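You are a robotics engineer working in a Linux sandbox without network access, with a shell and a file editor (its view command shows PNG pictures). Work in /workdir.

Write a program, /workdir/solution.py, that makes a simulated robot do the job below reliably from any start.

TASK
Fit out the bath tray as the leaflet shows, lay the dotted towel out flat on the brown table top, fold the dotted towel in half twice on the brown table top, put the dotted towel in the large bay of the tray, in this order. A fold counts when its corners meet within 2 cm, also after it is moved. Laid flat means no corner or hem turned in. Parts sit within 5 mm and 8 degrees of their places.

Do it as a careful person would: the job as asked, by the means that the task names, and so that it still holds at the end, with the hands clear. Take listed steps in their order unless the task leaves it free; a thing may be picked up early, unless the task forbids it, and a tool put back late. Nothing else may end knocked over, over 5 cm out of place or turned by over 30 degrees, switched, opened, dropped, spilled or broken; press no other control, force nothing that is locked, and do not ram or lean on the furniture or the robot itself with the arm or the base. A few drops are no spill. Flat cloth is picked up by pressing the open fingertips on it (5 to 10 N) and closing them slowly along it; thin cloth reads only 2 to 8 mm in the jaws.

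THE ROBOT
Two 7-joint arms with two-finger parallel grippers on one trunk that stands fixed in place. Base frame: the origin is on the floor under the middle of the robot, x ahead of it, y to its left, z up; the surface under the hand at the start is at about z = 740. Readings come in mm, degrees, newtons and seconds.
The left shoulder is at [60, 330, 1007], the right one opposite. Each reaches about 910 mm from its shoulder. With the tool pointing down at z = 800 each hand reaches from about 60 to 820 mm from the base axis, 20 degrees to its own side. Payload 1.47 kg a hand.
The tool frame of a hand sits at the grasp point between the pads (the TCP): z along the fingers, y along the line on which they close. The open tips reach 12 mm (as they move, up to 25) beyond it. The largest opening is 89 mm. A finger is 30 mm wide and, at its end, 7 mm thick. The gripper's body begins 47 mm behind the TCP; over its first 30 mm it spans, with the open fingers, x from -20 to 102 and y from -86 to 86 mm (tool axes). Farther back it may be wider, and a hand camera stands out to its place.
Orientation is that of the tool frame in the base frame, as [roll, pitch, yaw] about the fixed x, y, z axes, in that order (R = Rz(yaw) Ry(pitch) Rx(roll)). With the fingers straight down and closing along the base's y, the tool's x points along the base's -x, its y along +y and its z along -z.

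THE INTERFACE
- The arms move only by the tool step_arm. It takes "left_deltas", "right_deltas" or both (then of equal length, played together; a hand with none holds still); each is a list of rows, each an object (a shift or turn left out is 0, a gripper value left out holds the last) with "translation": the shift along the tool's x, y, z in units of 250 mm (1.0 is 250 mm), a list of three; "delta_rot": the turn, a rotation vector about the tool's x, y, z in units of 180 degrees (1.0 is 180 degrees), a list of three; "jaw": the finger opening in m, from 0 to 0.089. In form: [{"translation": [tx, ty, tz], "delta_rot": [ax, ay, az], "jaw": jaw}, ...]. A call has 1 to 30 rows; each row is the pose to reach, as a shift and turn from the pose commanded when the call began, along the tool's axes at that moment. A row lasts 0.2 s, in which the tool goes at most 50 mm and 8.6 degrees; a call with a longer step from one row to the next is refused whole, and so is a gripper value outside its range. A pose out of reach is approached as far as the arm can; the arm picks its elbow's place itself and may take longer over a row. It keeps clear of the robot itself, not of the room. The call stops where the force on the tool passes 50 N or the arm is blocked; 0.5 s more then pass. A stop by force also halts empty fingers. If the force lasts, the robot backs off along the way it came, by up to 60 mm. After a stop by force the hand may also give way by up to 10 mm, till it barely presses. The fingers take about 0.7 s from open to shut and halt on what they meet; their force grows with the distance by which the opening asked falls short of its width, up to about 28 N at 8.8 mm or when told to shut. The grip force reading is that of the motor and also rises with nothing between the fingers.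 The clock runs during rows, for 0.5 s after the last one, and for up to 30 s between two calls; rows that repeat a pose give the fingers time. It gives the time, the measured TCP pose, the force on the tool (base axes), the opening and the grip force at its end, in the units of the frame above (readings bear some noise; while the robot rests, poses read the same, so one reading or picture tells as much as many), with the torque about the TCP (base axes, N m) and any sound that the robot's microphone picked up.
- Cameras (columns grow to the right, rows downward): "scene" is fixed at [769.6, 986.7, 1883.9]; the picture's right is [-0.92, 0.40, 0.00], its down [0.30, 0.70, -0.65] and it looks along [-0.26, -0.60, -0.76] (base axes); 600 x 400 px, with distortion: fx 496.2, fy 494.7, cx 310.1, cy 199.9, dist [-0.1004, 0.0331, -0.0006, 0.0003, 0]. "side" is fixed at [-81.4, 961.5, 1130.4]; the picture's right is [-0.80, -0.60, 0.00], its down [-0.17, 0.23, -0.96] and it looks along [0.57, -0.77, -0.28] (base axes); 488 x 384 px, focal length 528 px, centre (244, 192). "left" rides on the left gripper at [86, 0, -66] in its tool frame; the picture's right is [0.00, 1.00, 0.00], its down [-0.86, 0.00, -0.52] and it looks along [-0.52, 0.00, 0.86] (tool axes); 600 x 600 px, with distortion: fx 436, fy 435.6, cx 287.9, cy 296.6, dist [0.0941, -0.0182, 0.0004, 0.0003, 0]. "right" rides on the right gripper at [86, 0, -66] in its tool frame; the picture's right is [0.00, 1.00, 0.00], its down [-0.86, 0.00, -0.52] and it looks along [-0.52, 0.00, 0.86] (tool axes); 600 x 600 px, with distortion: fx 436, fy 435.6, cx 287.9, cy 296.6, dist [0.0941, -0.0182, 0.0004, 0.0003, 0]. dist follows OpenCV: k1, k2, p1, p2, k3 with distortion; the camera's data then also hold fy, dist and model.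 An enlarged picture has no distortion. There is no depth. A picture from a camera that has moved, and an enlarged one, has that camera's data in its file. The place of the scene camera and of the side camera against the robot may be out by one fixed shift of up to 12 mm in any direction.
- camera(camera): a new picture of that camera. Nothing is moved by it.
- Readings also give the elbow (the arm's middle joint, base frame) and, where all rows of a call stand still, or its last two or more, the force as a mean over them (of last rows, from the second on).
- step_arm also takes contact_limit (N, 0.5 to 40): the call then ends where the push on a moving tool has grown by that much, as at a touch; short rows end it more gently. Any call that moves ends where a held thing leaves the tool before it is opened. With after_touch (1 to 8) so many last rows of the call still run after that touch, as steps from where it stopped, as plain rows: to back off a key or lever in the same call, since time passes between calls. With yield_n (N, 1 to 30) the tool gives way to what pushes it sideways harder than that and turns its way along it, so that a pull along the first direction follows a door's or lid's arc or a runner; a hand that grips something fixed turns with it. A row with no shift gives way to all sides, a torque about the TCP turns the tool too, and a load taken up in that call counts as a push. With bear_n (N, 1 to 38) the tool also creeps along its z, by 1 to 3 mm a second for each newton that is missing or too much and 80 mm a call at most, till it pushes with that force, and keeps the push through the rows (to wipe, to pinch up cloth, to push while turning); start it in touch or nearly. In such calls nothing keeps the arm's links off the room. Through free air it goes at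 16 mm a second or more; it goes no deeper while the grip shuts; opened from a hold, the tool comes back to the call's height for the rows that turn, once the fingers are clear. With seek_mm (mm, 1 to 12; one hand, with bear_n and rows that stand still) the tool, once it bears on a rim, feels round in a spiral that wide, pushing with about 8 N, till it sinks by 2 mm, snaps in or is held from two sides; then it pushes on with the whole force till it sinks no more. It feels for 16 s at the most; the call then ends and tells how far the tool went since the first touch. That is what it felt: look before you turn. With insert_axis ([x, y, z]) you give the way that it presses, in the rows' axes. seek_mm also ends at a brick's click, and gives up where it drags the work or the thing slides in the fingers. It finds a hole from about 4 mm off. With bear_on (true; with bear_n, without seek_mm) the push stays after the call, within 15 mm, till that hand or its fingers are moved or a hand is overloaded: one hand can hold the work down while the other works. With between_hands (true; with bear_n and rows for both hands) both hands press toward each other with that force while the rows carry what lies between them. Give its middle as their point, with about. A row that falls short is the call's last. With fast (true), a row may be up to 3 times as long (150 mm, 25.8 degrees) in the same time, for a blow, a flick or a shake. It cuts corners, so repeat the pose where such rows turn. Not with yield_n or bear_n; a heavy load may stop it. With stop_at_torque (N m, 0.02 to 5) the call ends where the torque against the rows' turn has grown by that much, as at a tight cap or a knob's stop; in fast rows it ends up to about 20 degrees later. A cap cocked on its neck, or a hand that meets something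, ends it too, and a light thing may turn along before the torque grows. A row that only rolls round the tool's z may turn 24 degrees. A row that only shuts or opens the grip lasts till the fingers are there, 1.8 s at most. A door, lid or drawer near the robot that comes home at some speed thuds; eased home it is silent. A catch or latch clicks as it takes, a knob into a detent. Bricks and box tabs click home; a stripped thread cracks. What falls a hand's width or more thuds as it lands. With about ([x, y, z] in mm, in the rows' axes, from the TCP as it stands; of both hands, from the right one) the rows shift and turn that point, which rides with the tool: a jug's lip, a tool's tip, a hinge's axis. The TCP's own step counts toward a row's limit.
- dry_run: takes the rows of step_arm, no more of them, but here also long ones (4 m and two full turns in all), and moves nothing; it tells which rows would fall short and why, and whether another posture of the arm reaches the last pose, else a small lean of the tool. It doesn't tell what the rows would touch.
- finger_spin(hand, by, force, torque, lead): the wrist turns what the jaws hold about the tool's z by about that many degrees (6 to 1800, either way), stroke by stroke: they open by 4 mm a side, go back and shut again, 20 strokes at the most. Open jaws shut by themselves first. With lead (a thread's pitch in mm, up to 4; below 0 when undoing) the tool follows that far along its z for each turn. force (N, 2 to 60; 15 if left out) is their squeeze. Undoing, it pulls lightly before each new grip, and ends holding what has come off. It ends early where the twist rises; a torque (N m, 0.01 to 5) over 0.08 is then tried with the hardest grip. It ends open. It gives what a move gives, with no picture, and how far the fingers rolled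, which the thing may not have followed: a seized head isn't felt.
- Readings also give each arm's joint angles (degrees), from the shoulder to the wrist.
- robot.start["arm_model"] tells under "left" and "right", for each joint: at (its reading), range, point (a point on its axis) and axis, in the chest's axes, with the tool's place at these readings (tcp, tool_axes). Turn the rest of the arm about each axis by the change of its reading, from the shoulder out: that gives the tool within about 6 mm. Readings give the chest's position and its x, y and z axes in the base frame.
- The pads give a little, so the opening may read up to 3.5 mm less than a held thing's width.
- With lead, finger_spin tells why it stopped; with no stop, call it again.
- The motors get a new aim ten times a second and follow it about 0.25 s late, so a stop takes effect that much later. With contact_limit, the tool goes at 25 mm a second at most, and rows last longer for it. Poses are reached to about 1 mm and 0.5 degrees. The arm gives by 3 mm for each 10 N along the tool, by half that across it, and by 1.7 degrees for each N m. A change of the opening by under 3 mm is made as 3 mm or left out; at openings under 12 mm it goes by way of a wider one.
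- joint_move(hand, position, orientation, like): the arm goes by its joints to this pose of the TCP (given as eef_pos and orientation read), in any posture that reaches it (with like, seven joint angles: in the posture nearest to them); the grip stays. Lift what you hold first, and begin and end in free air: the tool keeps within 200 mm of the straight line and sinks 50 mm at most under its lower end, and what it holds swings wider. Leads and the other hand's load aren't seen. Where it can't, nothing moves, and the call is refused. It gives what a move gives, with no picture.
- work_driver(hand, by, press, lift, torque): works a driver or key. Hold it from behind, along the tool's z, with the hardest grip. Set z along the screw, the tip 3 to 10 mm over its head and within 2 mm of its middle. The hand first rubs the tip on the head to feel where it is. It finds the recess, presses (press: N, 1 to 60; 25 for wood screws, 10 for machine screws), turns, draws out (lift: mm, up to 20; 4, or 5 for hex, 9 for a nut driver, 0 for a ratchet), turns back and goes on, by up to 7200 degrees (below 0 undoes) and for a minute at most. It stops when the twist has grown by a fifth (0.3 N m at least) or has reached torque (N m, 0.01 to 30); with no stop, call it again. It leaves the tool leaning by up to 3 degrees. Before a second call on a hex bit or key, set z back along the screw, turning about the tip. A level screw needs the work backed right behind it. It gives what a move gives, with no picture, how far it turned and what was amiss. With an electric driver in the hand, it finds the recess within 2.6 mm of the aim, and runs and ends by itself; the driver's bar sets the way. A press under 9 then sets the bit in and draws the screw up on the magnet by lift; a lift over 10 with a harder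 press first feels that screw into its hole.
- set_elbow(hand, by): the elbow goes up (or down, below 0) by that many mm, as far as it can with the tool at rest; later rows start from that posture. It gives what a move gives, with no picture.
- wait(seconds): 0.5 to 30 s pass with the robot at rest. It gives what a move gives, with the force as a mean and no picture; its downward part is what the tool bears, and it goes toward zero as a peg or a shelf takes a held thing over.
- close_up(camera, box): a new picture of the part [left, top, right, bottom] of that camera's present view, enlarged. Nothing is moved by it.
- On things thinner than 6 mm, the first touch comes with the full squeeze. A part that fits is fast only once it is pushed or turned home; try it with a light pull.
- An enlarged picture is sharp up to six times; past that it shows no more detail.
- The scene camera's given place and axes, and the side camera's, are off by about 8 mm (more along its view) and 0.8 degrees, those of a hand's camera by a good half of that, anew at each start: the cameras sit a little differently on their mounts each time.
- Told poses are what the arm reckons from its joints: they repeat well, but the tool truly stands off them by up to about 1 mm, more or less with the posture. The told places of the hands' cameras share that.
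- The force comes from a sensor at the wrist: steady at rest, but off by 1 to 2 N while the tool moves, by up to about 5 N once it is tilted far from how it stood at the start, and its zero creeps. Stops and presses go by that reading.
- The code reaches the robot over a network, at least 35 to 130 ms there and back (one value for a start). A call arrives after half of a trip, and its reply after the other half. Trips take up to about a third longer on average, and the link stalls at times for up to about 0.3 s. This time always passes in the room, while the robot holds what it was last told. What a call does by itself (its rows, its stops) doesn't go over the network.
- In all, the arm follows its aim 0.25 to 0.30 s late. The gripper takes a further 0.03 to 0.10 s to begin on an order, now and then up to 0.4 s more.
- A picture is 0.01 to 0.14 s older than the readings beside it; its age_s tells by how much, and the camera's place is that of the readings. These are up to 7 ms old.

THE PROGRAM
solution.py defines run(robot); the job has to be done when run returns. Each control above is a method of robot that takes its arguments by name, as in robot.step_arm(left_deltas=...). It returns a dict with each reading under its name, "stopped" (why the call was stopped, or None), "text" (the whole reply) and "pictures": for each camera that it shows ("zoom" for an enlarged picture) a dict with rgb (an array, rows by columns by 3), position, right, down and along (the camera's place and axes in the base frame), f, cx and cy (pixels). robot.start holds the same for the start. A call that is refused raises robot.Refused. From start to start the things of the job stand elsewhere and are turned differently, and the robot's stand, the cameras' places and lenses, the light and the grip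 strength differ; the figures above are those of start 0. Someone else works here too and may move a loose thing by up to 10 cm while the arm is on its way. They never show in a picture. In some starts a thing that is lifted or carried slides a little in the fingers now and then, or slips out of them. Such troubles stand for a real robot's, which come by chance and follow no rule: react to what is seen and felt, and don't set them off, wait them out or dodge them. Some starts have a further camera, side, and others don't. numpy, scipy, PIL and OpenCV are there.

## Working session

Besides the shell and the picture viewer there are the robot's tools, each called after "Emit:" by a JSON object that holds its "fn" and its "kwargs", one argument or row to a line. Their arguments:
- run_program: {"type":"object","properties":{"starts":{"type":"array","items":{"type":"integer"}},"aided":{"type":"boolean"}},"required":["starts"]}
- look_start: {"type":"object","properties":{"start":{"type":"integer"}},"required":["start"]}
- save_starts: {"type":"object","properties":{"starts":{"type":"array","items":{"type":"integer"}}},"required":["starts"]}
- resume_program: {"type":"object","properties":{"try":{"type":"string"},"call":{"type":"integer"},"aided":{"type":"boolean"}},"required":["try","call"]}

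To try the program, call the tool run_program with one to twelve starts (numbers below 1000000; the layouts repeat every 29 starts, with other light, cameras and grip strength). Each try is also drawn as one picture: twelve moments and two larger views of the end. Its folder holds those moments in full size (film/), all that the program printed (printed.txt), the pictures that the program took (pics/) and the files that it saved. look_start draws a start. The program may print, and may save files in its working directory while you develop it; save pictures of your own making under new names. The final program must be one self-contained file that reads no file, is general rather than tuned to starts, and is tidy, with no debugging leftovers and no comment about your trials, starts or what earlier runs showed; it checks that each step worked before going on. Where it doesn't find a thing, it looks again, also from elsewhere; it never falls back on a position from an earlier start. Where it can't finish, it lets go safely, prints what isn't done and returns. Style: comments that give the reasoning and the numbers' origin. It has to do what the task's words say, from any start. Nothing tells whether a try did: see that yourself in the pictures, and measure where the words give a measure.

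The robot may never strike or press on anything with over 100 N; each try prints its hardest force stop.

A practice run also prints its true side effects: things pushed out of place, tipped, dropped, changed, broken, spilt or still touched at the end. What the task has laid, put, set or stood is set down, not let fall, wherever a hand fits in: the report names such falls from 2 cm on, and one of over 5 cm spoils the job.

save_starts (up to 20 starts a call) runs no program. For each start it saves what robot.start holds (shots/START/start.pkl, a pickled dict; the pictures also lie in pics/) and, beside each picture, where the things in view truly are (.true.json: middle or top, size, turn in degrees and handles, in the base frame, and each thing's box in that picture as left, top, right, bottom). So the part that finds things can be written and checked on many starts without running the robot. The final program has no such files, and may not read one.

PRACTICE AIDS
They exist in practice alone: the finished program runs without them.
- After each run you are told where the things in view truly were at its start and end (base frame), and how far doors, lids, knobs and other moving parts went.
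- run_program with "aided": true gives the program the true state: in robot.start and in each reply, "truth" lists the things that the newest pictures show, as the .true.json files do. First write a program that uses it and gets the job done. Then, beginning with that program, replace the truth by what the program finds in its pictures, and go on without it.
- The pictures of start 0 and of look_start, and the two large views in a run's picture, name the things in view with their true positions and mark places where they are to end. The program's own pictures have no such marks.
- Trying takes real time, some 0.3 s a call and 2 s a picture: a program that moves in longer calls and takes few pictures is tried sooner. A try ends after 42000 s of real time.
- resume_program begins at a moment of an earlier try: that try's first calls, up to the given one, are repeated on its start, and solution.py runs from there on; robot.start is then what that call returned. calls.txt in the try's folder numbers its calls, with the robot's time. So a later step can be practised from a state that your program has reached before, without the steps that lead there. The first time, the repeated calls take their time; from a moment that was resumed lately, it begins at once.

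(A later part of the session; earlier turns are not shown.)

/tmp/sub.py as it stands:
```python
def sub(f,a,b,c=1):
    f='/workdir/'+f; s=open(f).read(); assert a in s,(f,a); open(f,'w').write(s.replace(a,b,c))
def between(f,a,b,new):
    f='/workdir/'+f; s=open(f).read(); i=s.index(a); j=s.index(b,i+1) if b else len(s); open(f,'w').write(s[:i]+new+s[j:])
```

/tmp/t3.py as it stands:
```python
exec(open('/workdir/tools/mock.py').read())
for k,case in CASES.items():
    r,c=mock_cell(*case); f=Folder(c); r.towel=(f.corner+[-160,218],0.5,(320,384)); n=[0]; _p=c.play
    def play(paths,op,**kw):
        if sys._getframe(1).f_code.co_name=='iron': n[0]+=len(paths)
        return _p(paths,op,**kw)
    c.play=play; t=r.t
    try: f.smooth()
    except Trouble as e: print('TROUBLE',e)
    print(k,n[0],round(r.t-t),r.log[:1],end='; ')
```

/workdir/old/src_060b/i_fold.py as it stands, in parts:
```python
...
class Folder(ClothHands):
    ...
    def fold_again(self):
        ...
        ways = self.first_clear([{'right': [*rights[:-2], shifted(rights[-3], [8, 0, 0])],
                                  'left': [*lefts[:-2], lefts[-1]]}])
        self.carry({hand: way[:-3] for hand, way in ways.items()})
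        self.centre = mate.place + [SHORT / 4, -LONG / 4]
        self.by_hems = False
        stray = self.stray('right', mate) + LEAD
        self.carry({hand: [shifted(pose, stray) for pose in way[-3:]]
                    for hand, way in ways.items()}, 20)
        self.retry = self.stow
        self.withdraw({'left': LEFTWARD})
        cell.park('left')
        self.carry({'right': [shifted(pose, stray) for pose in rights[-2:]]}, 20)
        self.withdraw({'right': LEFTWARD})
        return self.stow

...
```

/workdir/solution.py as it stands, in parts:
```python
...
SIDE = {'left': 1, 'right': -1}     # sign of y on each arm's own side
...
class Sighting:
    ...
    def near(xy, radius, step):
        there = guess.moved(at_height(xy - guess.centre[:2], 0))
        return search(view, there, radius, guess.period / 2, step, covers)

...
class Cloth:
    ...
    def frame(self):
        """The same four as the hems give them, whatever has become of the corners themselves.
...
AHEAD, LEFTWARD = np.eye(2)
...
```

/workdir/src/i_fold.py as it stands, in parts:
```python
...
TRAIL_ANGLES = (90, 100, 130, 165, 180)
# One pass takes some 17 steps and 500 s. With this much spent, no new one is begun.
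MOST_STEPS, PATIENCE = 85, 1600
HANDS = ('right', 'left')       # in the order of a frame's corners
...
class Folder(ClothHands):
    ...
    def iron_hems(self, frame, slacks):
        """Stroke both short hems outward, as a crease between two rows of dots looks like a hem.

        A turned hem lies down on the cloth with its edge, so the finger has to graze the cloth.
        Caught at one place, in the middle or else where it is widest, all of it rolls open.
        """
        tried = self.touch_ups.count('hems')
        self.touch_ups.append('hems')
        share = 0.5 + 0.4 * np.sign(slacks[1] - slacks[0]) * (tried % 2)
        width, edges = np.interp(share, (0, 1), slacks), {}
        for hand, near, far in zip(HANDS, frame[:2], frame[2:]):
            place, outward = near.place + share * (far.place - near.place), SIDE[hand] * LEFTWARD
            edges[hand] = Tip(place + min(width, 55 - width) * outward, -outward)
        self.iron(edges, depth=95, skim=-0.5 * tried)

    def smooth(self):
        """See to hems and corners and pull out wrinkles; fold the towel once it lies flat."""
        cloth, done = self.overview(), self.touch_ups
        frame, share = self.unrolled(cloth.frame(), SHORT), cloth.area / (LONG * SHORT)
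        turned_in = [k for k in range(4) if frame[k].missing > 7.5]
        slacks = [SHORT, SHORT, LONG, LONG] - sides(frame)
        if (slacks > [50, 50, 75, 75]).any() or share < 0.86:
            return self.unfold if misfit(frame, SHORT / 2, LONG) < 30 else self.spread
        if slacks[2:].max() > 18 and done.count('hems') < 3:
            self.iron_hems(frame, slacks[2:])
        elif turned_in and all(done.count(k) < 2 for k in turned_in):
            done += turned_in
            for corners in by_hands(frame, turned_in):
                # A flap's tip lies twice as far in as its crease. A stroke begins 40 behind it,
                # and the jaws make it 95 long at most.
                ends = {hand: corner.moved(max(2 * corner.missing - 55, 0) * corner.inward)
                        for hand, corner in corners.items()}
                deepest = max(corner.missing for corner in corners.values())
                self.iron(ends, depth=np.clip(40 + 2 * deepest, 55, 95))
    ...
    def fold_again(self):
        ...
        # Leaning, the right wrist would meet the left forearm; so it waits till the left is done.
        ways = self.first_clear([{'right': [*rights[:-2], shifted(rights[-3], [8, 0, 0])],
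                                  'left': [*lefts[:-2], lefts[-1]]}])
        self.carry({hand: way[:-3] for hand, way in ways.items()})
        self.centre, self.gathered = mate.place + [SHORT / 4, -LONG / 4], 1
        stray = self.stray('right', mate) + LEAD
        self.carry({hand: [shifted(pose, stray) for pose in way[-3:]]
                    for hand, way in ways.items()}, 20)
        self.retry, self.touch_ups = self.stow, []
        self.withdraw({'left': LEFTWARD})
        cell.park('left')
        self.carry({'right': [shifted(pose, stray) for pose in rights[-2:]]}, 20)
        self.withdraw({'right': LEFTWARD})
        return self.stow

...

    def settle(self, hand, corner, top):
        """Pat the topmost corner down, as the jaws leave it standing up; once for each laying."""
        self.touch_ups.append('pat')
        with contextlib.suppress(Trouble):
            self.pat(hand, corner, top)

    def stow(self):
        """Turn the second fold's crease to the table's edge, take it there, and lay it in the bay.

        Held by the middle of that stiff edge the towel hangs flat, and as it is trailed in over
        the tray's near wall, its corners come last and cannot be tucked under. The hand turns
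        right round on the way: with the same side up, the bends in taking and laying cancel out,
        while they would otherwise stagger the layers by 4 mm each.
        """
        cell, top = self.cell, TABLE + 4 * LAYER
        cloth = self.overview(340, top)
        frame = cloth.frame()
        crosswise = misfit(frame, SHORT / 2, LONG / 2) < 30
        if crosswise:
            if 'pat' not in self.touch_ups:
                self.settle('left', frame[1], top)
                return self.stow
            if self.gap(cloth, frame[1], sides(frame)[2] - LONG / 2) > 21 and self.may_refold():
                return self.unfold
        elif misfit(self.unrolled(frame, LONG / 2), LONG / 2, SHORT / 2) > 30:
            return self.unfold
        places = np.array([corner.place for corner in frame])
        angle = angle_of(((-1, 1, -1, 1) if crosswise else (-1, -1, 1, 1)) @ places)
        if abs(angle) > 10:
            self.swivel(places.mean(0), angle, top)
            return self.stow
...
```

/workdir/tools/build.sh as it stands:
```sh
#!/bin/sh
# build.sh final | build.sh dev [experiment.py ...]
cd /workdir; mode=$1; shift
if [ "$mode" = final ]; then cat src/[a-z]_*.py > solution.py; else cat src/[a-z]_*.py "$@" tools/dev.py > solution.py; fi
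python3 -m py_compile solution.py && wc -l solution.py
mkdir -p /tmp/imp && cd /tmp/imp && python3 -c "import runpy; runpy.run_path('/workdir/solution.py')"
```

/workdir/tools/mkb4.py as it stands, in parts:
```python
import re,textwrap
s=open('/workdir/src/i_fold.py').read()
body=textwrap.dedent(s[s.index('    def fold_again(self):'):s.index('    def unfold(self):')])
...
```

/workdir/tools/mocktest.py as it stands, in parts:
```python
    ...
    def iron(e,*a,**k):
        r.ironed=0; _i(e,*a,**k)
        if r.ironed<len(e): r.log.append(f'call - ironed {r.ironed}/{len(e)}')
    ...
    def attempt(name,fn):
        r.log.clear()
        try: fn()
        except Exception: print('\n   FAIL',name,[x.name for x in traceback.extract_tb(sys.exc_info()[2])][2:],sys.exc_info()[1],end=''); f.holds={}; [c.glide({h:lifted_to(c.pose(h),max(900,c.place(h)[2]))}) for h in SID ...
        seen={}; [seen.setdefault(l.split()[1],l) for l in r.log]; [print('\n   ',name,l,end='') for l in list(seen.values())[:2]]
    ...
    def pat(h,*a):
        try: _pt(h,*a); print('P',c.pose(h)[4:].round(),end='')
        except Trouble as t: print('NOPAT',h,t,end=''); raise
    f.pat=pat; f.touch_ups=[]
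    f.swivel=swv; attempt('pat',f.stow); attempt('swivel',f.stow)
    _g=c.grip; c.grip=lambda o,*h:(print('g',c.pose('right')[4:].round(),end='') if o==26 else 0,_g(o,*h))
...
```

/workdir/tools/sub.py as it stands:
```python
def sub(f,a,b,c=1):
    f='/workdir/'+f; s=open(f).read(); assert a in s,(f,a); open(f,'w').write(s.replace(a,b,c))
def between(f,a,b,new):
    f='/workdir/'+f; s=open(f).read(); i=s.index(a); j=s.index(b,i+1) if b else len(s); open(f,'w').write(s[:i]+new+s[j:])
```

Emit:
{"fn": "resume_program", "kwargs": {
  "try": "061_start483",
  "call": 250,
  "aided": true
}}

```text
start 483: the program ran to its end; ended at 857 s after 115 calls; force stops 0; side effects: none; picture: runs/064_start483/film.png
truly, at the start (base frame, mm): bottle stand middle [560.0, 264.0, 765.0], turned 62.0 degrees; small shampoo bottle middle [463.0, 110.0, 785.0], turned -75.0 degrees; small conditioner bottle middle [756.0, 428.0, 785.0], turned -168.0 degrees; small body wash bottle middle [446.0, 312.0, 785.0], turned 171.0 degrees; blue soap dish middle [697.0, 240.0, 765.0], turned -165.0 degrees; yuzu soap middle [610.0, 385.0, 753.0], turned -116.0 degrees; dotted towel middle [615.0, 30.0, 760.0], its own corners [[628.0, 36.0, 741.0], [725.0, -12.0, 747.0], [557.0, 1.0, 755.0], [442.0, 10.0, 742.0]], 24% lying open; brown table top top [740.0, -100.0, 740.0], turned -90.0 degrees; large bay of the tray top [575.0, -430.0, 746.0], turned -90.0 degrees; cypress bath tray middle [575.0, -400.0, 761.0], turned -90.0 degrees; folded blue t-shirt middle [572.0, 975.0, 771.0], turned -89.0 degrees; folded blue t-shirt middle [575.0, 980.0, 750.0], turned -91.0 degrees
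truly, at the end (base frame, mm): bottle stand middle [624.0, -292.0, 771.0], turned 90.0 degrees; small shampoo bottle middle [672.0, -292.0, 791.0], turned -117.0 degrees; small conditioner bottle middle [624.0, -292.0, 791.0], turned 177.0 degrees; small body wash bottle middle [575.0, -292.0, 791.0], turned 153.0 degrees; blue soap dish middle [498.0, -292.0, 771.0], turned -90.0 degrees; yuzu soap middle [499.0, -293.0, 801.0], turned -90.0 degrees; dotted towel middle [579.0, 168.0, 741.0], its own corners [[420.0, -37.0, 745.0], [736.0, -32.0, 757.0], [739.0, 372.0, 745.0], [422.0, 368.0, 748.0]], 99% lying open; brown table top top [740.0, -100.0, 740.0], turned -90.0 degrees; large bay of the tray top [576.0, -429.0, 746.0], turned -90.0 degrees; cypress bath tray middle [577.0, -399.0, 761.0], turned -90.0 degrees
EXC
```

```bash
cd /workdir; grep -E "TOP view|> iron|> spread|> slide|STRETCHED|Error" $(ls -d runs/*_start483 | tail -1)/log.txt | sed 's/ frame.*sides/ sides/; s/ tips.*//' | cut -c1-200
```

```text
[2 552s 3r] TOP view0 area 0.945 [[416,51,754],[733,20,746],[743,388,741],[432,394,752]] open 0.92 top 757.0  sides [320,322,380,382] blunt [0,10,2,3]
[2 552s 3r] > spread [<pt 410,24 a42 s1.00 f1.0>,<pt 424,404 a-48 s1.00 f1.0>]
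[2 552s 3r] > slide {right:<pt 451,44 a0 s1.00 f1.0>,left:<pt 470,361 a-45 s1.00 f1.0>} {right:[[-42.4,-13.1]],left:[[-61.3,-12.4]]} 741.9 0
[20 595s 116r] STRETCHED 321.8 {right:2.9,left:1.9}
[32 625s 211r] TOP view3 area 0.928 [[759,2,741],[441,-19,745],[422,343,741],[741,348,746]] open 0.9 top 759.0  sides [316,323,389,374] blunt [0,3,3,7]
[32 625s 211r] > iron {right:<pt 603,-58 a90 s1.00 f1.0>,left:<pt 583,375 a-90 s1.00 f1.0>} {depth:95,skim:-0.0}
[40 648s 245r] TOP view4 area 0.942 [[761,-28,741],[440,-53,747],[423,304,741],[741,312,746]] open 0.92 top 752.0  sides [324,320,384,373] blunt [1,2,0,6]
[40 648s 245r] > iron {right:<pt 732,-77 a90 s1.00 f1.0>,left:<pt 710,336 a-90 s1.00 f1.0>} {depth:95,skim:-0.5}
[48 671s 276r] TOP view5 area 0.951 [[764,-34,741],[438,-54,747],[425,302,741],[743,313,745]] open 0.92 top 753.0  sides [327,319,383,380] blunt [1,2,1,2]
[48 671s 276r] > iron {right:<pt 603,-98 a90 s1.00 f1.0>,left:<pt 584,336 a-90 s1.00 f1.0>} {depth:95,skim:-1.0}
[57 698s 310r] TOP view6 area 0.951 [[761,-29,741],[437,-53,742],[424,311,741],[746,318,745]] open 0.93 top 756.0  sides [321,322,384,378] blunt [1,2,1,2]
[57 698s 310r] > spread [<pt 441,-72 a47 s1.00 f1.0>,<pt 423,311 a-43 s1.00 f1.0>]
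[57 698s 310r] > slide {right:<pt 482,-52 a0 s1.00 f1.0>,left:<pt 464,273 a-45 s1.00 f1.0>} {right:[[-73.2,51.2]],left:[[-55.1,51.9]]} 741.9 0
[74 737s 426r] STRETCHED 328.9 {right:11.2,left:2.6}
[85 768s 522r] TOP view9 area 0.926 [[423,44,743],[743,4,743],[733,367,747],[422,364,749]] open 0.9 top 754.0  sides [320,320,363,378] blunt [0,1,2,3]
[85 768s 522r] > iron {right:<pt 577,-22 a90 s1.00 f1.0>,left:<pt 581,380 a-90 s1.00 f1.0>} {depth:95,skim:-0.0}
[94 800s 558r] TOP view10 area 0.928 [[425,42,743],[741,5,743],[737,367,746],[422,363,748]] open 0.9 top 754.0  sides [318,322,361,379] blunt [1,1,3,3]
[94 800s 558r] > iron {right:<pt 449,-4 a90 s1.00 f1.0>,left:<pt 453,374 a-90 s1.00 f1.0>} {depth:95,skim:-0.5}
[106 833s 609r] TOP view11 area 0.942 [[418,16,743],[741,5,743],[736,368,746],[422,365,749]] open 0.91 top 752.0  sides [319,322,378,378] blunt [1,1,3,3]
[106 833s 609r] > iron {right:<pt 576,-35 a90 s1.00 f1.0>,left:<pt 582,389 a-90 s1.00 f1.0>} {depth:95,skim:-1.0}
[115 856s 644r] TOP view12 area 1.016 [[420,-37,745],[736,-32,757],[739,372,745],[422,368,748]] open 0.99 top 757.0  sides [315,324,408,410] blunt [2,1,3,3]
    def _stop(self, *a): raise RuntimeError('dev reached fold')
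RuntimeError: dev reached fold
```

```bash
cd /workdir; cat > /tmp/e5.py <<'EOF'
exec(open('/workdir/tools/sub.py').read())
F='src/i_fold.py'
sub(F,'''        tried = self.touch_ups.count('hems')
        self.touch_ups.append('hems')
        share = 0.5 + 0.4 * np.sign(slacks[1] - slacks[0]) * (tried % 2)
''','''        share = 0.5 + 0.4 * np.sign(slacks[1] - slacks[0]) * (self.touch_ups.count('hems') % 2)
''')
sub(F,"self.iron(edges, depth=95, skim=-0.5 * tried)","self.iron(edges, depth=95, skim=-1)")
sub(F,'''        if slacks[2:].max() > 18 and done.count('hems') < 3:
            self.iron_hems(frame, slacks[2:])
''','''        if slacks[2:].max() > 18 and done.count('hems') < 4:
            self.iron_hems(frame, slacks[2:])
            done.append('hems')
''')
sub(F,'''            place, outward = near.place + share * (far.place - near.place), SIDE[hand] * LEFTWARD
''','''            place, outward = near.place + share * (far.place - near.place), SIDE[hand] * LEFTWARD
''')
sub(F,'''            if 'pat' not in self.touch_ups:
                self.settle('left', frame[1], top)
                return self.stow
''','')
between(F,'    def settle(self, hand, corner, top):','    def stow(self):','')
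sub(F,'''        if 'pat' not in self.touch_ups:
            self.settle('right', frame[0], top)
            return self.inspect
''','''        if 'pat' not in self.touch_ups:     # the jaws have left the topmost corner bent up
            self.touch_ups.append('pat')
            with contextlib.suppress(Trouble):
                self.pat('right', frame[0], top)
            return self.inspect
''')
sub(F,"        self.retry, self.touch_ups = self.stow, []\n","        self.retry = self.stow\n")
sub(F,"MOST_STEPS, PATIENCE = 85, 1600","MOST_STEPS, PATIENCE = 120, 1650")
sub(F,"# One pass takes some 17 steps and 500 s. With this much spent, no new one is begun.","# One pass takes some 15 steps and 500 s. With this many seconds spent, no new one is begun.")
sub('tools/mocktest.py',"attempt('pat',f.stow); ","")
EOF
python3 /tmp/e5.py; sh tools/build.sh final; awk 'length>100{print FILENAME": "FNR}' src/*.py; (NOIRON=1 FULL=1 python3 tools/mocktest.py 0 4 > /tmp/m0.txt 2>&1 &  NOIRON=1 python3 tools/mocktest.py 1 2 10 22 > /tmp/m1.txt 2>&1; wait); cat /tmp/m0.txt /tmp/m1.txt | cut -c1-220; python3 /tmp/t3.py | cut -c1-400; sed -n '/    def inspect/,$p' src/i_fold.py; grep -n -i "trial\|start [0-9]\|debug\|TODO\|open(\|pickle" solution.py
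```

```text
2935 solution.py
## 0 (295.0, -107.0) [630.  73.] [ 15. 180.] cpu 0.5 [45, 45][45, 45]w [44, 44] [45]w [29] w [44] [45]g [-35.  -0.]P [-0. -0.]nip [-79. -58.] sim 607 cpu 21
## 4 (395.0, -257.0) [721. -17.] [  6. 240.] cpu 0.3 
    iron call 135 right [ 699.    7.  857. -135.   -1.    4.] spare -1 roll -18[45, 45][45, 45]w [44, 44] [45]w [29] w [44] [45]g [-15.   0.]P [-0. -0.]nip [-79. -58.] sim 616 cpu 21
## 1 (345.0, -157.0) [683.  23.] [ 18. 180.] cpu 0.5 [45, 45]w [44, 44] [45]w [29] w [44] [45]g [-25.   0.]P [-0. -0.]nip [-79. -58.] sim 245 cpu 10
## 2 (195.0, -107.0) [542. 113.] [ 27. 220.] cpu 0.4 [0, 35]w [44, 44] [0]w [29] w [44] 
    fold2 call 44 right [233. 131. 890.   0.  -0. -45.] gap 0[0]g [-35.   0.]P [-0. -0.]nip [-79. -58.] sim 221 cpu 9
## 10 (245.0, -257.0) [574.  83.] [  9. 340.] cpu 0.3 [35, 45]w [44, 44] [45]w [29] w [44] [35]g [-35.  -0.]P [-0. -0.]nip [-79. -58.] sim 250 cpu 9
## 22 (395.0, -307.0) [718. -27.] [  3. 280.] cpu 0.3 [45, 45]w [44, 44] [45]w [29] w [44] [45]g [-15.  -0.]P [-0. -0.]nip [-79. -58.] sim 248 cpu 9
0 2 17 []; 1 2 17 []; 2 2 18 []; 3 2 18 []; 4 2 20 []; 7 2 20 []; 9 2 18 []; 10 2 21 []; 14 2 20 []; 16 2 18 []; 17 2 18 []; 20 2 20 []; 21 2 21 []; 22 2 21 []; 23 2 20 []; 24 2 18 []; 26 2 20 []; 
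    def inspect(self):
        """The folded towel has to lie whole within the bay, with its corners still together."""
        tray = self.cell.things[TRAY]
        floor = tray.world(BAY_FLOOR)
        top = floor[2] + 4 * LAYER
        cloth = self.overview(400, top)
        frame = cloth.frame()
        if misfit(frame, LONG / 2, SHORT / 2) > 30:
            return self.unfold
        if 'pat' not in self.touch_ups:     # the jaws have left the topmost corner bent up
            self.touch_ups.append('pat')
            with contextlib.suppress(Trouble):
                self.pat('right', frame[0], top)
            return self.inspect
        # The hems' end is as wide as the two layers that lie farthest apart make it.
        excess = max(sides(frame)[0] - LONG / 2 - 3, 1.5 * (sides(frame)[2] - SHORT / 2))
        if self.gap(cloth, frame[0], excess) > 22.5 and self.may_refold():
            return self.unfold
        beyond = abs(tray.local(at_height(cloth.outline, top)) - BAY_FLOOR)[:, :2] - BAY_SIZE / 2
        if beyond.max() < 4:
            return None
        self.slide({'right': Tip(self.centre - 34 * AHEAD, AHEAD)},
                   {'right': [floor[:2] - self.centre]}, top)
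        return self.inspect

    def recover(self):
        """Let go of what lies on the table, lay down what still hangs, and draw back."""
        cell = self.cell
        self.holds = {hand: pinch for hand, pinch in self.holds.items() if self.has_cloth(hand)}
        with contextlib.suppress(*TROUBLES):
            for hand in SIDE:
                if cell.place(hand)[2] < TABLE + 80:
                    self.holds.pop(hand, None)
                    cell.grip(max(cell.opening(hand), 30), hand)
                    back = backed_off(cell.pose(hand), 50)
                    cell.glide({hand: [back, lifted_to(back, TABLE + 150)]})
            if self.holds:
                self.put_down()
            for hand in SIDE:
                cell.park(hand)
        if not self.holds:
            with contextlib.suppress(Trouble):
                cell.straighten()

    def run(self):
        """Go from step to step; if one keeps leading nowhere, shake the towel out and begin anew.

        Tells if the towel is stowed.
        """
        step, repeats = self.pick_up, 0
        self.recover()
        for _ in range(MOST_STEPS):
            if step == self.spread and self.time_left() < 0:
                break
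            self.retry = step
            try:
                following = step()
            except TROUBLES as trouble:
                print(f'Trying again: {trouble}.')
                following, repeats = self.retry, repeats + 3
                self.recover()
            if following is None:
                return True
            repeats = repeats + (step != self.smooth) if following == step else 0
            if repeats >= 10:
                following, repeats = self.spread if step == self.unfold else self.unfold, 0
            step = following
        self.recover()
        return False
569:        trial = guess.moved(0, UP * spin)
570:        edges = visible_edges(view, trial, wide)
571:        cells = plan.cast(trial.world(edges[:, :3])) - corner
572:        runs = plan.cast(trial.world(edges[:, :3] + edges[:, 3:])) - corner - cells
577:        blocks = [plan.cast(trial.world(grid(*block.T))) - corner for block in shape.blocks]
583:            best = trial.moved(at_height((spot - corner) * step, 0))
636:        trial = placed(values)
637:        misses = np.concatenate([each.misses(trial[each.thing.shape]) for each in sightings])
2471:    def lay_open(self, span):
2576:            self.lay_open(span)
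```

```bash
cd /workdir; cp solution.py old/final_065.py; cp -r src old/src_065; md5sum solution.py
```

```text
cad80c52940f750beef589f912b810ba  solution.py
```

Emit:
{"fn": "run_program", "kwargs": {
  "starts": [488,489,490,491,492,493,494,495,496,497,498,499]
}}

```text
start 488: the program ran to its end; ended at 888 s after 390 calls; force stops 0; side effects: none; picture: runs/065_start488/film.png
truly, at the start (base frame, mm): bottle stand middle [533.0, 400.0, 765.0], turned 122.0 degrees; small shampoo bottle middle [861.0, 359.0, 785.0], turned -18.0 degrees; small conditioner bottle middle [664.0, 378.0, 785.0], turned -130.0 degrees; small body wash bottle middle [695.0, 509.0, 785.0], turned 144.0 degrees; blue soap dish middle [818.0, 466.0, 765.0], turned 9.0 degrees; yuzu soap middle [636.0, 228.0, 753.0], turned 20.0 degrees; dotted towel middle [575.0, 48.0, 759.0], its own corners [[601.0, 48.0, 741.0], [673.0, -36.0, 752.0], [469.0, 57.0, 748.0], [416.0, 105.0, 741.0]], 25% lying open; brown table top top [740.0, 0.0, 740.0], turned -90.0 degrees; large bay of the tray top [575.0, -330.0, 746.0], turned -90.0 degrees; cypress bath tray middle [575.0, -300.0, 761.0], turned -90.0 degrees
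truly, at the end (base frame, mm): bottle stand middle [622.0, -197.0, 771.0], turned 89.0 degrees; small shampoo bottle middle [670.0, -198.0, 791.0], turned -46.0 degrees; small conditioner bottle middle [622.0, -197.0, 791.0], turned -159.0 degrees; small body wash bottle middle [575.0, -196.0, 791.0], turned 133.0 degrees; blue soap dish middle [498.0, -196.0, 771.0], turned -91.0 degrees; yuzu soap middle [496.0, -197.0, 801.0], turned 89.0 degrees; dotted towel middle [579.0, -331.0, 751.0], its own corners [[485.0, -406.0, 747.0], [474.0, -394.0, 750.0], [469.0, -401.0, 751.0], [485.0, -405.0, 758.0]], 26% lying open; brown table top top [740.0, 0.0, 740.0], turned -90.0 degrees; large bay of the tray top [573.0, -334.0, 746.0], turned -91.0 degrees; cypress bath tray middle [574.0, -304.0, 761.0], turned -91.0 degrees
Trying again: the soap does not show between the fingers.
Trying again: the soap has moved.

start 489: the program ran to its end; ended at 953 s after 437 calls; force stops 0; side effects: none; picture: runs/065_start489/film.png
truly, at the start (base frame, mm): bottle stand middle [565.0, 186.0, 765.0], turned -165.0 degrees; small shampoo bottle middle [419.0, 207.0, 785.0], turned -142.0 degrees; small conditioner bottle middle [685.0, 293.0, 785.0], turned -62.0 degrees; small body wash bottle middle [632.0, 432.0, 785.0], turned -107.0 degrees; blue soap dish middle [506.0, 409.0, 765.0], turned 161.0 degrees; yuzu soap middle [414.0, 436.0, 753.0], turned 176.0 degrees; dotted towel middle [595.0, 8.0, 761.0], its own corners [[604.0, 8.0, 741.0], [708.0, -49.0, 759.0], [502.0, -15.0, 742.0], [432.0, 18.0, 741.0]], 23% lying open; brown table top top [690.0, -50.0, 740.0], turned -90.0 degrees; large bay of the tray top [525.0, -380.0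, 746.0], turned -90.0 degrees; cypress bath tray middle [525.0, -350.0, 761.0], turned -90.0 degrees
truly, at the end (base frame, mm): bottle stand middle [575.0, -243.0, 771.0], turned -91.0 degrees; small shampoo bottle middle [624.0, -244.0, 791.0], turned 136.0 degrees; small conditioner bottle middle [575.0, -242.0, 791.0], turned -95.0 degrees; small body wash bottle middle [526.0, -242.0, 791.0], turned -122.0 degrees; blue soap dish middle [449.0, -240.0, 771.0], turned 89.0 degrees; yuzu soap middle [451.0, -241.0, 801.0], turned 88.0 degrees; dotted towel middle [535.0, -381.0, 750.0], its own corners [[438.0, -454.0, 759.0], [430.0, -453.0, 749.0], [435.0, -457.0, 749.0], [440.0, -461.0, 747.0]], 27% lying open; brown table top top [690.0, -50.0, 740.0], turned -90.0 degrees; large bay of the tray top [523.0, -380.0, 746.0], turned -91.0 degrees; cypress bath tray middle [524.0, -350.0, 761.0], turned -91.0 degrees
Trying again: the move was stopped: stopped in row 1 (right hand): the held thing left the tool; the commanded pose is now the measured one.
Trying again: the right hand does not get hold of the towel.

start 490: the program ran to its end; ended at 1069 s after 485 calls; force stops 0; side effects: none; picture: runs/065_start490/film.png
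truly, at the start (base frame, mm): bottle stand middle [401.0, 243.0, 765.0], turned -117.0 degrees; small shampoo bottle middle [460.0, 375.0, 785.0], turned 163.0 degrees; small conditioner bottle middle [631.0, 419.0, 785.0], turned 152.0 degrees; small body wash bottle middle [619.0, 314.0, 785.0], turned 110.0 degrees; blue soap dish middle [450.0, 474.0, 765.0], turned -14.0 degrees; yuzu soap middle [535.0, 279.0, 753.0], turned 129.0 degrees; dotted towel middle [477.0, 4.0, 762.0], its own corners [[489.0, 9.0, 741.0], [602.0, -13.0, 752.0], [402.0, -54.0, 767.0], [342.0, -68.0, 741.0]], 21% lying open; brown table top top [640.0, -50.0, 740.0], turned -90.0 degrees; large bay of the tray top [475.0, -380.0, 746.0], turned -90.0 degrees; cypress bath tray middle [475.0, -350.0, 761.0], turned -90.0 degrees; leaflet middle [804.0, -154.0, 873.0], turned -72.0 degrees
truly, at the end (base frame, mm): bottle stand middle [521.0, -242.0, 771.0], turned -90.0 degrees; small shampoo bottle middle [570.0, -242.0, 791.0], turned 100.0 degrees; small conditioner bottle middle [521.0, -242.0, 791.0], turned 92.0 degrees; small body wash bottle middle [473.0, -242.0, 791.0], turned 62.0 degrees; blue soap dish middle [396.0, -241.0, 771.0], turned -90.0 degrees; yuzu soap middle [397.0, -242.0, 801.0], turned 90.0 degrees; dotted towel middle [481.0, -381.0, 749.0], its own corners [[379.0, -454.0, 751.0], [383.0, -455.0, 750.0], [384.0, -457.0, 758.0], [380.0, -456.0, 759.0]], 26% lying open; brown table top top [640.0, -50.0, 740.0], turned -90.0 degrees; large bay of the tray top [475.0, -379.0, 746.0], turned -90.0 degrees; cypress bath tray middle [475.0, -349.0, 761.0], turned -90.0 degrees
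Trying again: the move was stopped: stopped in row 14 (left hand): the held thing left the tool; the commanded pose is now the measured one.

start 491: the program ran to its end; ended at 1753 s after 756 calls; force stops 0; side effects: none; picture: runs/065_start491/film.png
truly, at the start (base frame, mm): bottle stand middle [396.0, 211.0, 765.0], turned 149.0 degrees; small shampoo bottle middle [505.0, 110.0, 785.0], turned -110.0 degrees; small conditioner bottle middle [539.0, 45.0, 785.0], turned -49.0 degrees; small body wash bottle middle [355.0, 343.0, 785.0], turned 34.0 degrees; blue soap dish middle [721.0, 188.0, 765.0], turned 23.0 degrees; yuzu soap middle [560.0, 251.0, 753.0], turned -6.0 degrees; dotted towel middle [470.0, -108.0, 765.0], its own corners [[485.0, -97.0, 741.0], [575.0, -148.0, 747.0], [410.0, -86.0, 752.0], [314.0, -134.0, 741.0]], 20% lying open; brown table top top [640.0, -150.0, 740.0], turned -90.0 degrees; large bay of the tray top [475.0, -480.0, 746.0], turned -90.0 degrees; cypress bath tray middle [475.0, -450.0, 761.0], turned -90.0 degrees
truly, at the end (base frame, mm): bottle stand middle [522.0, -342.0, 771.0], turned 90.0 degrees; small shampoo bottle middle [569.0, -341.0, 791.0], turned -152.0 degrees; small conditioner bottle middle [522.0, -342.0, 791.0], turned -123.0 degrees; small body wash bottle middle [474.0, -342.0, 791.0], turned -27.0 degrees; blue soap dish middle [397.0, -342.0, 771.0], turned 90.0 degrees; yuzu soap middle [398.0, -342.0, 801.0], turned -90.0 degrees; dotted towel middle [483.0, -483.0, 751.0], its own corners [[389.0, -562.0, 750.0], [395.0, -571.0, 747.0], [395.0, -570.0, 760.0], [389.0, -565.0, 755.0]], 26% lying open; brown table top top [640.0, -150.0, 740.0], turned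 -90.0 degrees; large bay of the tray top [475.0, -480.0, 746.0], turned -90.0 degrees; cypress bath tray middle [475.0, -450.0, 761.0], turned -90.0 degrees

start 492: the program ran to its end; ended at 838 s after 369 calls; force stops 0; side effects: none; picture: runs/065_start492/film.png
truly, at the start (base frame, mm): bottle stand middle [500.0, 268.0, 765.0], turned 134.0 degrees; small shampoo bottle middle [482.0, 470.0, 785.0], turned -61.0 degrees; small conditioner bottle middle [587.0, 480.0, 785.0], turned -46.0 degrees; small body wash bottle middle [635.0, 394.0, 785.0], turned 164.0 degrees; blue soap dish middle [665.0, 196.0, 765.0], turned 12.0 degrees; yuzu soap middle [718.0, 367.0, 753.0], turned -165.0 degrees; dotted towel middle [634.0, 49.0, 760.0], its own corners [[650.0, 41.0, 741.0], [737.0, -28.0, 748.0], [542.0, 41.0, 742.0], [475.0, 86.0, 741.0]], 23% lying open; brown table top top [740.0, 0.0, 740.0], turned -90.0 degrees; large bay of the tray top [575.0, -330.0, 746.0], turned -90.0 degrees; cypress bath tray middle [575.0, -300.0, 761.0], turned -90.0 degrees
truly, at the end (base frame, mm): bottle stand middle [620.0, -192.0, 771.0], turned -90.0 degrees; small shampoo bottle middle [668.0, -192.0, 791.0], turned -92.0 degrees; small conditioner bottle middle [619.0, -192.0, 791.0], turned -79.0 degrees; small body wash bottle middle [572.0, -193.0, 791.0], turned 150.0 degrees; blue soap dish middle [497.0, -191.0, 771.0], turned -90.0 degrees; yuzu soap middle [498.0, -192.0, 801.0], turned -90.0 degrees; dotted towel middle [583.0, -337.0, 750.0], its own corners [[484.0, -416.0, 756.0], [493.0, -415.0, 759.0], [493.0, -418.0, 747.0], [482.0, -414.0, 747.0]], 26% lying open; brown table top top [740.0, 0.0, 740.0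], turned -90.0 degrees; large bay of the tray top [573.0, -330.0, 746.0], turned -90.0 degrees; cypress bath tray middle [573.0, -300.0, 761.0], turned -90.0 degrees

start 493: the program ran to its end; ended at 862 s after 366 calls; force stops 0; side effects: none; picture: runs/065_start493/film.png
truly, at the start (base frame, mm): bottle stand middle [387.0, 312.0, 765.0], turned 120.0 degrees; small shampoo bottle middle [572.0, 503.0, 785.0], turned -98.0 degrees; small conditioner bottle middle [422.0, 605.0, 785.0], turned 71.0 degrees; small body wash bottle middle [437.0, 496.0, 785.0], turned 69.0 degrees; blue soap dish middle [529.0, 281.0, 765.0], turned 45.0 degrees; yuzu soap middle [503.0, 422.0, 753.0], turned 2.0 degrees; dotted towel middle [505.0, 148.0, 762.0], its own corners [[503.0, 128.0, 741.0], [618.0, 114.0, 748.0], [429.0, 98.0, 772.0], [340.0, 139.0, 741.0]], 22% lying open; brown table top top [640.0, 50.0, 740.0], turned -90.0 degrees; large bay of the tray top [475.0, -280.0, 746.0], turned -90.0 degrees; cypress bath tray middle [475.0, -250.0, 761.0], turned -90.0 degrees
truly, at the end (base frame, mm): bottle stand middle [523.0, -143.0, 771.0], turned 90.0 degrees; small shampoo bottle middle [571.0, -142.0, 791.0], turned -130.0 degrees; small conditioner bottle middle [523.0, -142.0, 791.0], turned 44.0 degrees; small body wash bottle middle [476.0, -144.0, 791.0], turned 70.0 degrees; blue soap dish middle [397.0, -141.0, 771.0], turned -91.0 degrees; yuzu soap middle [397.0, -142.0, 801.0], turned 89.0 degrees; dotted towel middle [490.0, -281.0, 750.0], its own corners [[400.0, -366.0, 747.0], [391.0, -359.0, 752.0], [390.0, -359.0, 754.0], [397.0, -359.0, 755.0]], 26% lying open; brown table top top [640.0, 50.0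, 740.0], turned -90.0 degrees; large bay of the tray top [476.0, -280.0, 746.0], turned -90.0 degrees; cypress bath tray middle [476.0, -250.0, 761.0], turned -90.0 degrees

start 494: the program ran to its end; ended at 823 s after 363 calls; force stops 0; side effects: none; picture: runs/065_start494/film.png
truly, at the start (base frame, mm): bottle stand middle [475.0, 253.0, 765.0], turned -165.0 degrees; small shampoo bottle middle [657.0, 261.0, 785.0], turned -13.0 degrees; small conditioner bottle middle [738.0, 443.0, 785.0], turned 142.0 degrees; small body wash bottle middle [469.0, 501.0, 785.0], turned 176.0 degrees; blue soap dish middle [559.0, 431.0, 765.0], turned 43.0 degrees; yuzu soap middle [603.0, 196.0, 753.0], turned -68.0 degrees; dotted towel middle [545.0, 60.0, 765.0], its own corners [[557.0, 73.0, 741.0], [678.0, 45.0, 750.0], [455.0, 60.0, 768.0], [382.0, 30.0, 742.0]], 22% lying open; brown table top top [690.0, 0.0, 740.0], turned -90.0 degrees; large bay of the tray top [525.0, -330.0, 746.0], turned -90.0 degrees; cypress bath tray middle [525.0, -300.0, 761.0], turned -90.0 degrees
truly, at the end (base frame, mm): bottle stand middle [574.0, -191.0, 771.0], turned -91.0 degrees; small shampoo bottle middle [622.0, -192.0, 791.0], turned -47.0 degrees; small conditioner bottle middle [573.0, -191.0, 791.0], turned 114.0 degrees; small body wash bottle middle [526.0, -192.0, 791.0], turned 162.0 degrees; blue soap dish middle [449.0, -189.0, 771.0], turned -91.0 degrees; yuzu soap middle [450.0, -188.0, 801.0], turned -92.0 degrees; dotted towel middle [530.0, -335.0, 750.0], its own corners [[439.0, -421.0, 747.0], [432.0, -412.0, 747.0], [428.0, -411.0, 749.0], [441.0, -416.0, 754.0]], 26% lying open; brown table top top [690.0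, 0.0, 740.0], turned -90.0 degrees; large bay of the tray top [525.0, -328.0, 746.0], turned -91.0 degrees; cypress bath tray middle [526.0, -298.0, 761.0], turned -91.0 degrees

start 495: the program ran to its end; ended at 2942 s after 1295 calls; force stops 0; side effects: none; picture: runs/065_start495/film.png
truly, at the start (base frame, mm): bottle stand middle [430.0, 383.0, 765.0], turned 119.0 degrees; small shampoo bottle middle [241.0, 450.0, 785.0], turned 43.0 degrees; small conditioner bottle middle [472.0, 263.0, 785.0], turned 93.0 degrees; small body wash bottle middle [323.0, 480.0, 785.0], turned 105.0 degrees; blue soap dish middle [708.0, 456.0, 765.0], turned -17.0 degrees; yuzu soap middle [423.0, 525.0, 753.0], turned -126.0 degrees; dotted towel middle [379.0, 52.0, 763.0], its own corners [[408.0, 62.0, 741.0], [503.0, 31.0, 752.0], [308.0, -28.0, 781.0], [230.0, 4.0, 741.0]], 23% lying open; brown table top top [540.0, 50.0, 740.0], turned -90.0 degrees; large bay of the tray top [375.0, -280.0, 746.0], turned -90.0 degrees; cypress bath tray middle [375.0, -250.0, 761.0], turned -90.0 degrees
truly, at the end (base frame, mm): bottle stand middle [421.0, -143.0, 771.0], turned 90.0 degrees; small shampoo bottle middle [468.0, -143.0, 791.0], turned -17.0 degrees; small conditioner bottle middle [422.0, -144.0, 791.0], turned 45.0 degrees; small body wash bottle middle [373.0, -143.0, 791.0], turned 75.0 degrees; blue soap dish middle [296.0, -141.0, 771.0], turned 90.0 degrees; yuzu soap middle [297.0, -141.0, 801.0], turned -91.0 degrees; dotted towel middle [378.0, -280.0, 751.0], its own corners [[319.0, -367.0, 753.0], [316.0, -363.0, 752.0], [268.0, -358.0, 750.0], [272.0, -329.0, 759.0]], 29% lying open; brown table top top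 [540.0, 50.0, 740.0], turned -90.0 degrees; large bay of the tray top [374.0, -280.0, 746.0], turned -90.0 degrees; cypress bath tray middle [374.0, -250.0, 761.0], turned -90.0 degrees
Trying again: the right hand fell short.
Trying again: the right hand fell short.
Trying again: the towel has moved.
Trying again: the towel has moved.
Trying again: the right hand fell short.

start 496: the program ran to its end; ended at 883 s after 408 calls; force stops 0; side effects: none; picture: runs/065_start496/film.png
truly, at the start (base frame, mm): bottle stand middle [371.0, 367.0, 765.0], turned 0.0 degrees; small shampoo bottle middle [577.0, 270.0, 785.0], turned 5.0 degrees; small conditioner bottle middle [598.0, 370.0, 785.0], turned 101.0 degrees; small body wash bottle middle [439.0, 326.0, 785.0], turned 166.0 degrees; blue soap dish middle [579.0, 184.0, 765.0], turned 110.0 degrees; yuzu soap middle [670.0, 406.0, 753.0], turned 116.0 degrees; dotted towel middle [523.0, -21.0, 762.0], its own corners [[533.0, -8.0, 741.0], [640.0, -30.0, 746.0], [456.0, -50.0, 767.0], [397.0, -94.0, 741.0]], 21% lying open; brown table top top [690.0, -50.0, 740.0], turned -90.0 degrees; large bay of the tray top [525.0, -380.0, 746.0], turned -90.0 degrees; cypress bath tray middle [525.0, -350.0, 761.0], turned -90.0 degrees; leaflet middle [824.0, -162.0, 873.0], turned -81.0 degrees
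truly, at the end (base frame, mm): bottle stand middle [571.0, -243.0, 771.0], turned 89.0 degrees; small shampoo bottle middle [619.0, -243.0, 791.0], turned -44.0 degrees; small conditioner bottle middle [570.0, -242.0, 791.0], turned 56.0 degrees; small body wash bottle middle [523.0, -243.0, 791.0], turned 133.0 degrees; blue soap dish middle [447.0, -242.0, 771.0], turned 89.0 degrees; yuzu soap middle [446.0, -244.0, 801.0], turned 89.0 degrees; dotted towel middle [533.0, -386.0, 750.0], its own corners [[445.0, -470.0, 747.0], [437.0, -462.0, 747.0], [435.0, -469.0, 756.0], [441.0, -463.0, 764.0]], 26% lying open; brown table top top [690.0, -50.0, 740.0], turned -90.0 degrees; large bay of the tray top [522.0, -381.0, 746.0], turned -91.0 degrees; cypress bath tray middle [523.0, -351.0, 761.0], turned -91.0 degrees
Trying again: the fingers met something on their way to the soap.

start 497: the program ran to its end; ended at 971 s after 445 calls; force stops 0; side effects: none; picture: runs/065_start497/film.png
truly, at the start (base frame, mm): bottle stand middle [465.0, 158.0, 765.0], turned 16.0 degrees; small shampoo bottle middle [661.0, 404.0, 785.0], turned -16.0 degrees; small conditioner bottle middle [546.0, 96.0, 785.0], turned -80.0 degrees; small body wash bottle middle [483.0, 293.0, 785.0], turned -110.0 degrees; blue soap dish middle [656.0, 152.0, 765.0], turned 83.0 degrees; yuzu soap middle [650.0, 247.0, 753.0], turned 53.0 degrees; dotted towel middle [608.0, -66.0, 762.0], its own corners [[630.0, -52.0, 741.0], [735.0, -116.0, 747.0], [554.0, -17.0, 769.0], [448.0, -56.0, 741.0]], 20% lying open; brown table top top [740.0, -100.0, 740.0], turned -90.0 degrees; large bay of the tray top [575.0, -430.0, 746.0], turned -90.0 degrees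; cypress bath tray middle [575.0, -400.0, 761.0], turned -90.0 degrees
truly, at the end (base frame, mm): bottle stand middle [623.0, -291.0, 771.0], turned -90.0 degrees; small shampoo bottle middle [670.0, -291.0, 791.0], turned -62.0 degrees; small conditioner bottle middle [622.0, -290.0, 791.0], turned -126.0 degrees; small body wash bottle middle [574.0, -290.0, 791.0], turned -152.0 degrees; blue soap dish middle [499.0, -291.0, 771.0], turned 90.0 degrees; yuzu soap middle [500.0, -291.0, 801.0], turned 90.0 degrees; dotted towel middle [585.0, -433.0, 750.0], its own corners [[485.0, -514.0, 754.0], [493.0, -510.0, 759.0], [493.0, -518.0, 747.0], [488.0, -510.0, 747.0]], 27% lying open; brown table top top [740.0, -100.0, 740.0], turned -90.0 degrees; large bay of the tray top [576.0, -429.0, 746.0], turned -90.0 degrees; cypress bath tray middle [576.0, -399.0, 761.0], turned -90.0 degrees

start 498: the program ran to its end; ended at 856 s after 389 calls; force stops 0; side effects: none; picture: runs/065_start498/film.png
truly, at the start (base frame, mm): bottle stand middle [411.0, 204.0, 765.0], turned 11.0 degrees; small shampoo bottle middle [676.0, 238.0, 785.0], turned 55.0 degrees; small conditioner bottle middle [750.0, 292.0, 785.0], turned -127.0 degrees; small body wash bottle middle [470.0, 394.0, 785.0], turned -3.0 degrees; blue soap dish middle [787.0, 185.0, 765.0], turned 159.0 degrees; yuzu soap middle [544.0, 242.0, 753.0], turned -62.0 degrees; dotted towel middle [601.0, -38.0, 762.0], its own corners [[603.0, -34.0, 741.0], [717.0, -81.0, 748.0], [509.0, -25.0, 756.0], [437.0, -36.0, 741.0]], 21% lying open; brown table top top [690.0, -100.0, 740.0], turned -90.0 degrees; large bay of the tray top [525.0, -430.0, 746.0], turned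 -90.0 degrees; cypress bath tray middle [525.0, -400.0, 761.0], turned -90.0 degrees
truly, at the end (base frame, mm): bottle stand middle [572.0, -289.0, 771.0], turned -90.0 degrees; small shampoo bottle middle [620.0, -289.0, 791.0], turned 9.0 degrees; small conditioner bottle middle [571.0, -288.0, 791.0], turned -170.0 degrees; small body wash bottle middle [524.0, -290.0, 791.0], turned -46.0 degrees; blue soap dish middle [446.0, -290.0, 771.0], turned 90.0 degrees; yuzu soap middle [447.0, -290.0, 801.0], turned -90.0 degrees; dotted towel middle [532.0, -429.0, 750.0], its own corners [[432.0, -502.0, 748.0], [438.0, -510.0, 747.0], [441.0, -513.0, 758.0], [436.0, -510.0, 753.0]], 26% lying open; brown table top top [690.0, -100.0, 740.0], turned -90.0 degrees; large bay of the tray top [526.0, -428.0, 746.0], turned -90.0 degrees; cypress bath tray middle [526.0, -398.0, 761.0], turned -90.0 degrees

start 499: the program ran to its end; ended at 1017 s after 445 calls; force stops 0; side effects: none; picture: runs/065_start499/film.png
truly, at the start (base frame, mm): bottle stand middle [536.0, 101.0, 765.0], turned -159.0 degrees; small shampoo bottle middle [421.0, 362.0, 785.0], turned 38.0 degrees; small conditioner bottle middle [629.0, 18.0, 785.0], turned 41.0 degrees; small body wash bottle middle [432.0, 275.0, 785.0], turned 84.0 degrees; blue soap dish middle [586.0, 311.0, 765.0], turned -67.0 degrees; yuzu soap middle [787.0, 86.0, 753.0], turned 163.0 degrees; dotted towel middle [554.0, -69.0, 762.0], its own corners [[581.0, -65.0, 741.0], [678.0, -70.0, 751.0], [495.0, -84.0, 766.0], [406.0, -128.0, 742.0]], 22% lying open; brown table top top [690.0, -150.0, 740.0], turned -90.0 degrees; large bay of the tray top [525.0, -480.0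, 746.0], turned -90.0 degrees; cypress bath tray middle [525.0, -450.0, 761.0], turned -90.0 degrees; leaflet middle [827.0, -294.0, 873.0], turned -81.0 degrees
truly, at the end (base frame, mm): bottle stand middle [571.0, -339.0, 771.0], turned 89.0 degrees; small shampoo bottle middle [618.0, -338.0, 791.0], turned -9.0 degrees; small conditioner bottle middle [570.0, -338.0, 791.0], turned 8.0 degrees; small body wash bottle middle [523.0, -339.0, 791.0], turned 40.0 degrees; blue soap dish middle [447.0, -337.0, 771.0], turned -91.0 degrees; yuzu soap middle [449.0, -339.0, 801.0], turned 89.0 degrees; dotted towel middle [538.0, -482.0, 750.0], its own corners [[447.0, -568.0, 747.0], [439.0, -558.0, 747.0], [440.0, -562.0, 750.0], [444.0, -561.0, 757.0]], 26% lying open; brown table top top [690.0, -150.0, 740.0], turned -90.0 degrees; large bay of the tray top [523.0, -477.0, 746.0], turned -91.0 degrees; cypress bath tray middle [523.0, -447.0, 761.0], turned -91.0 degrees
```

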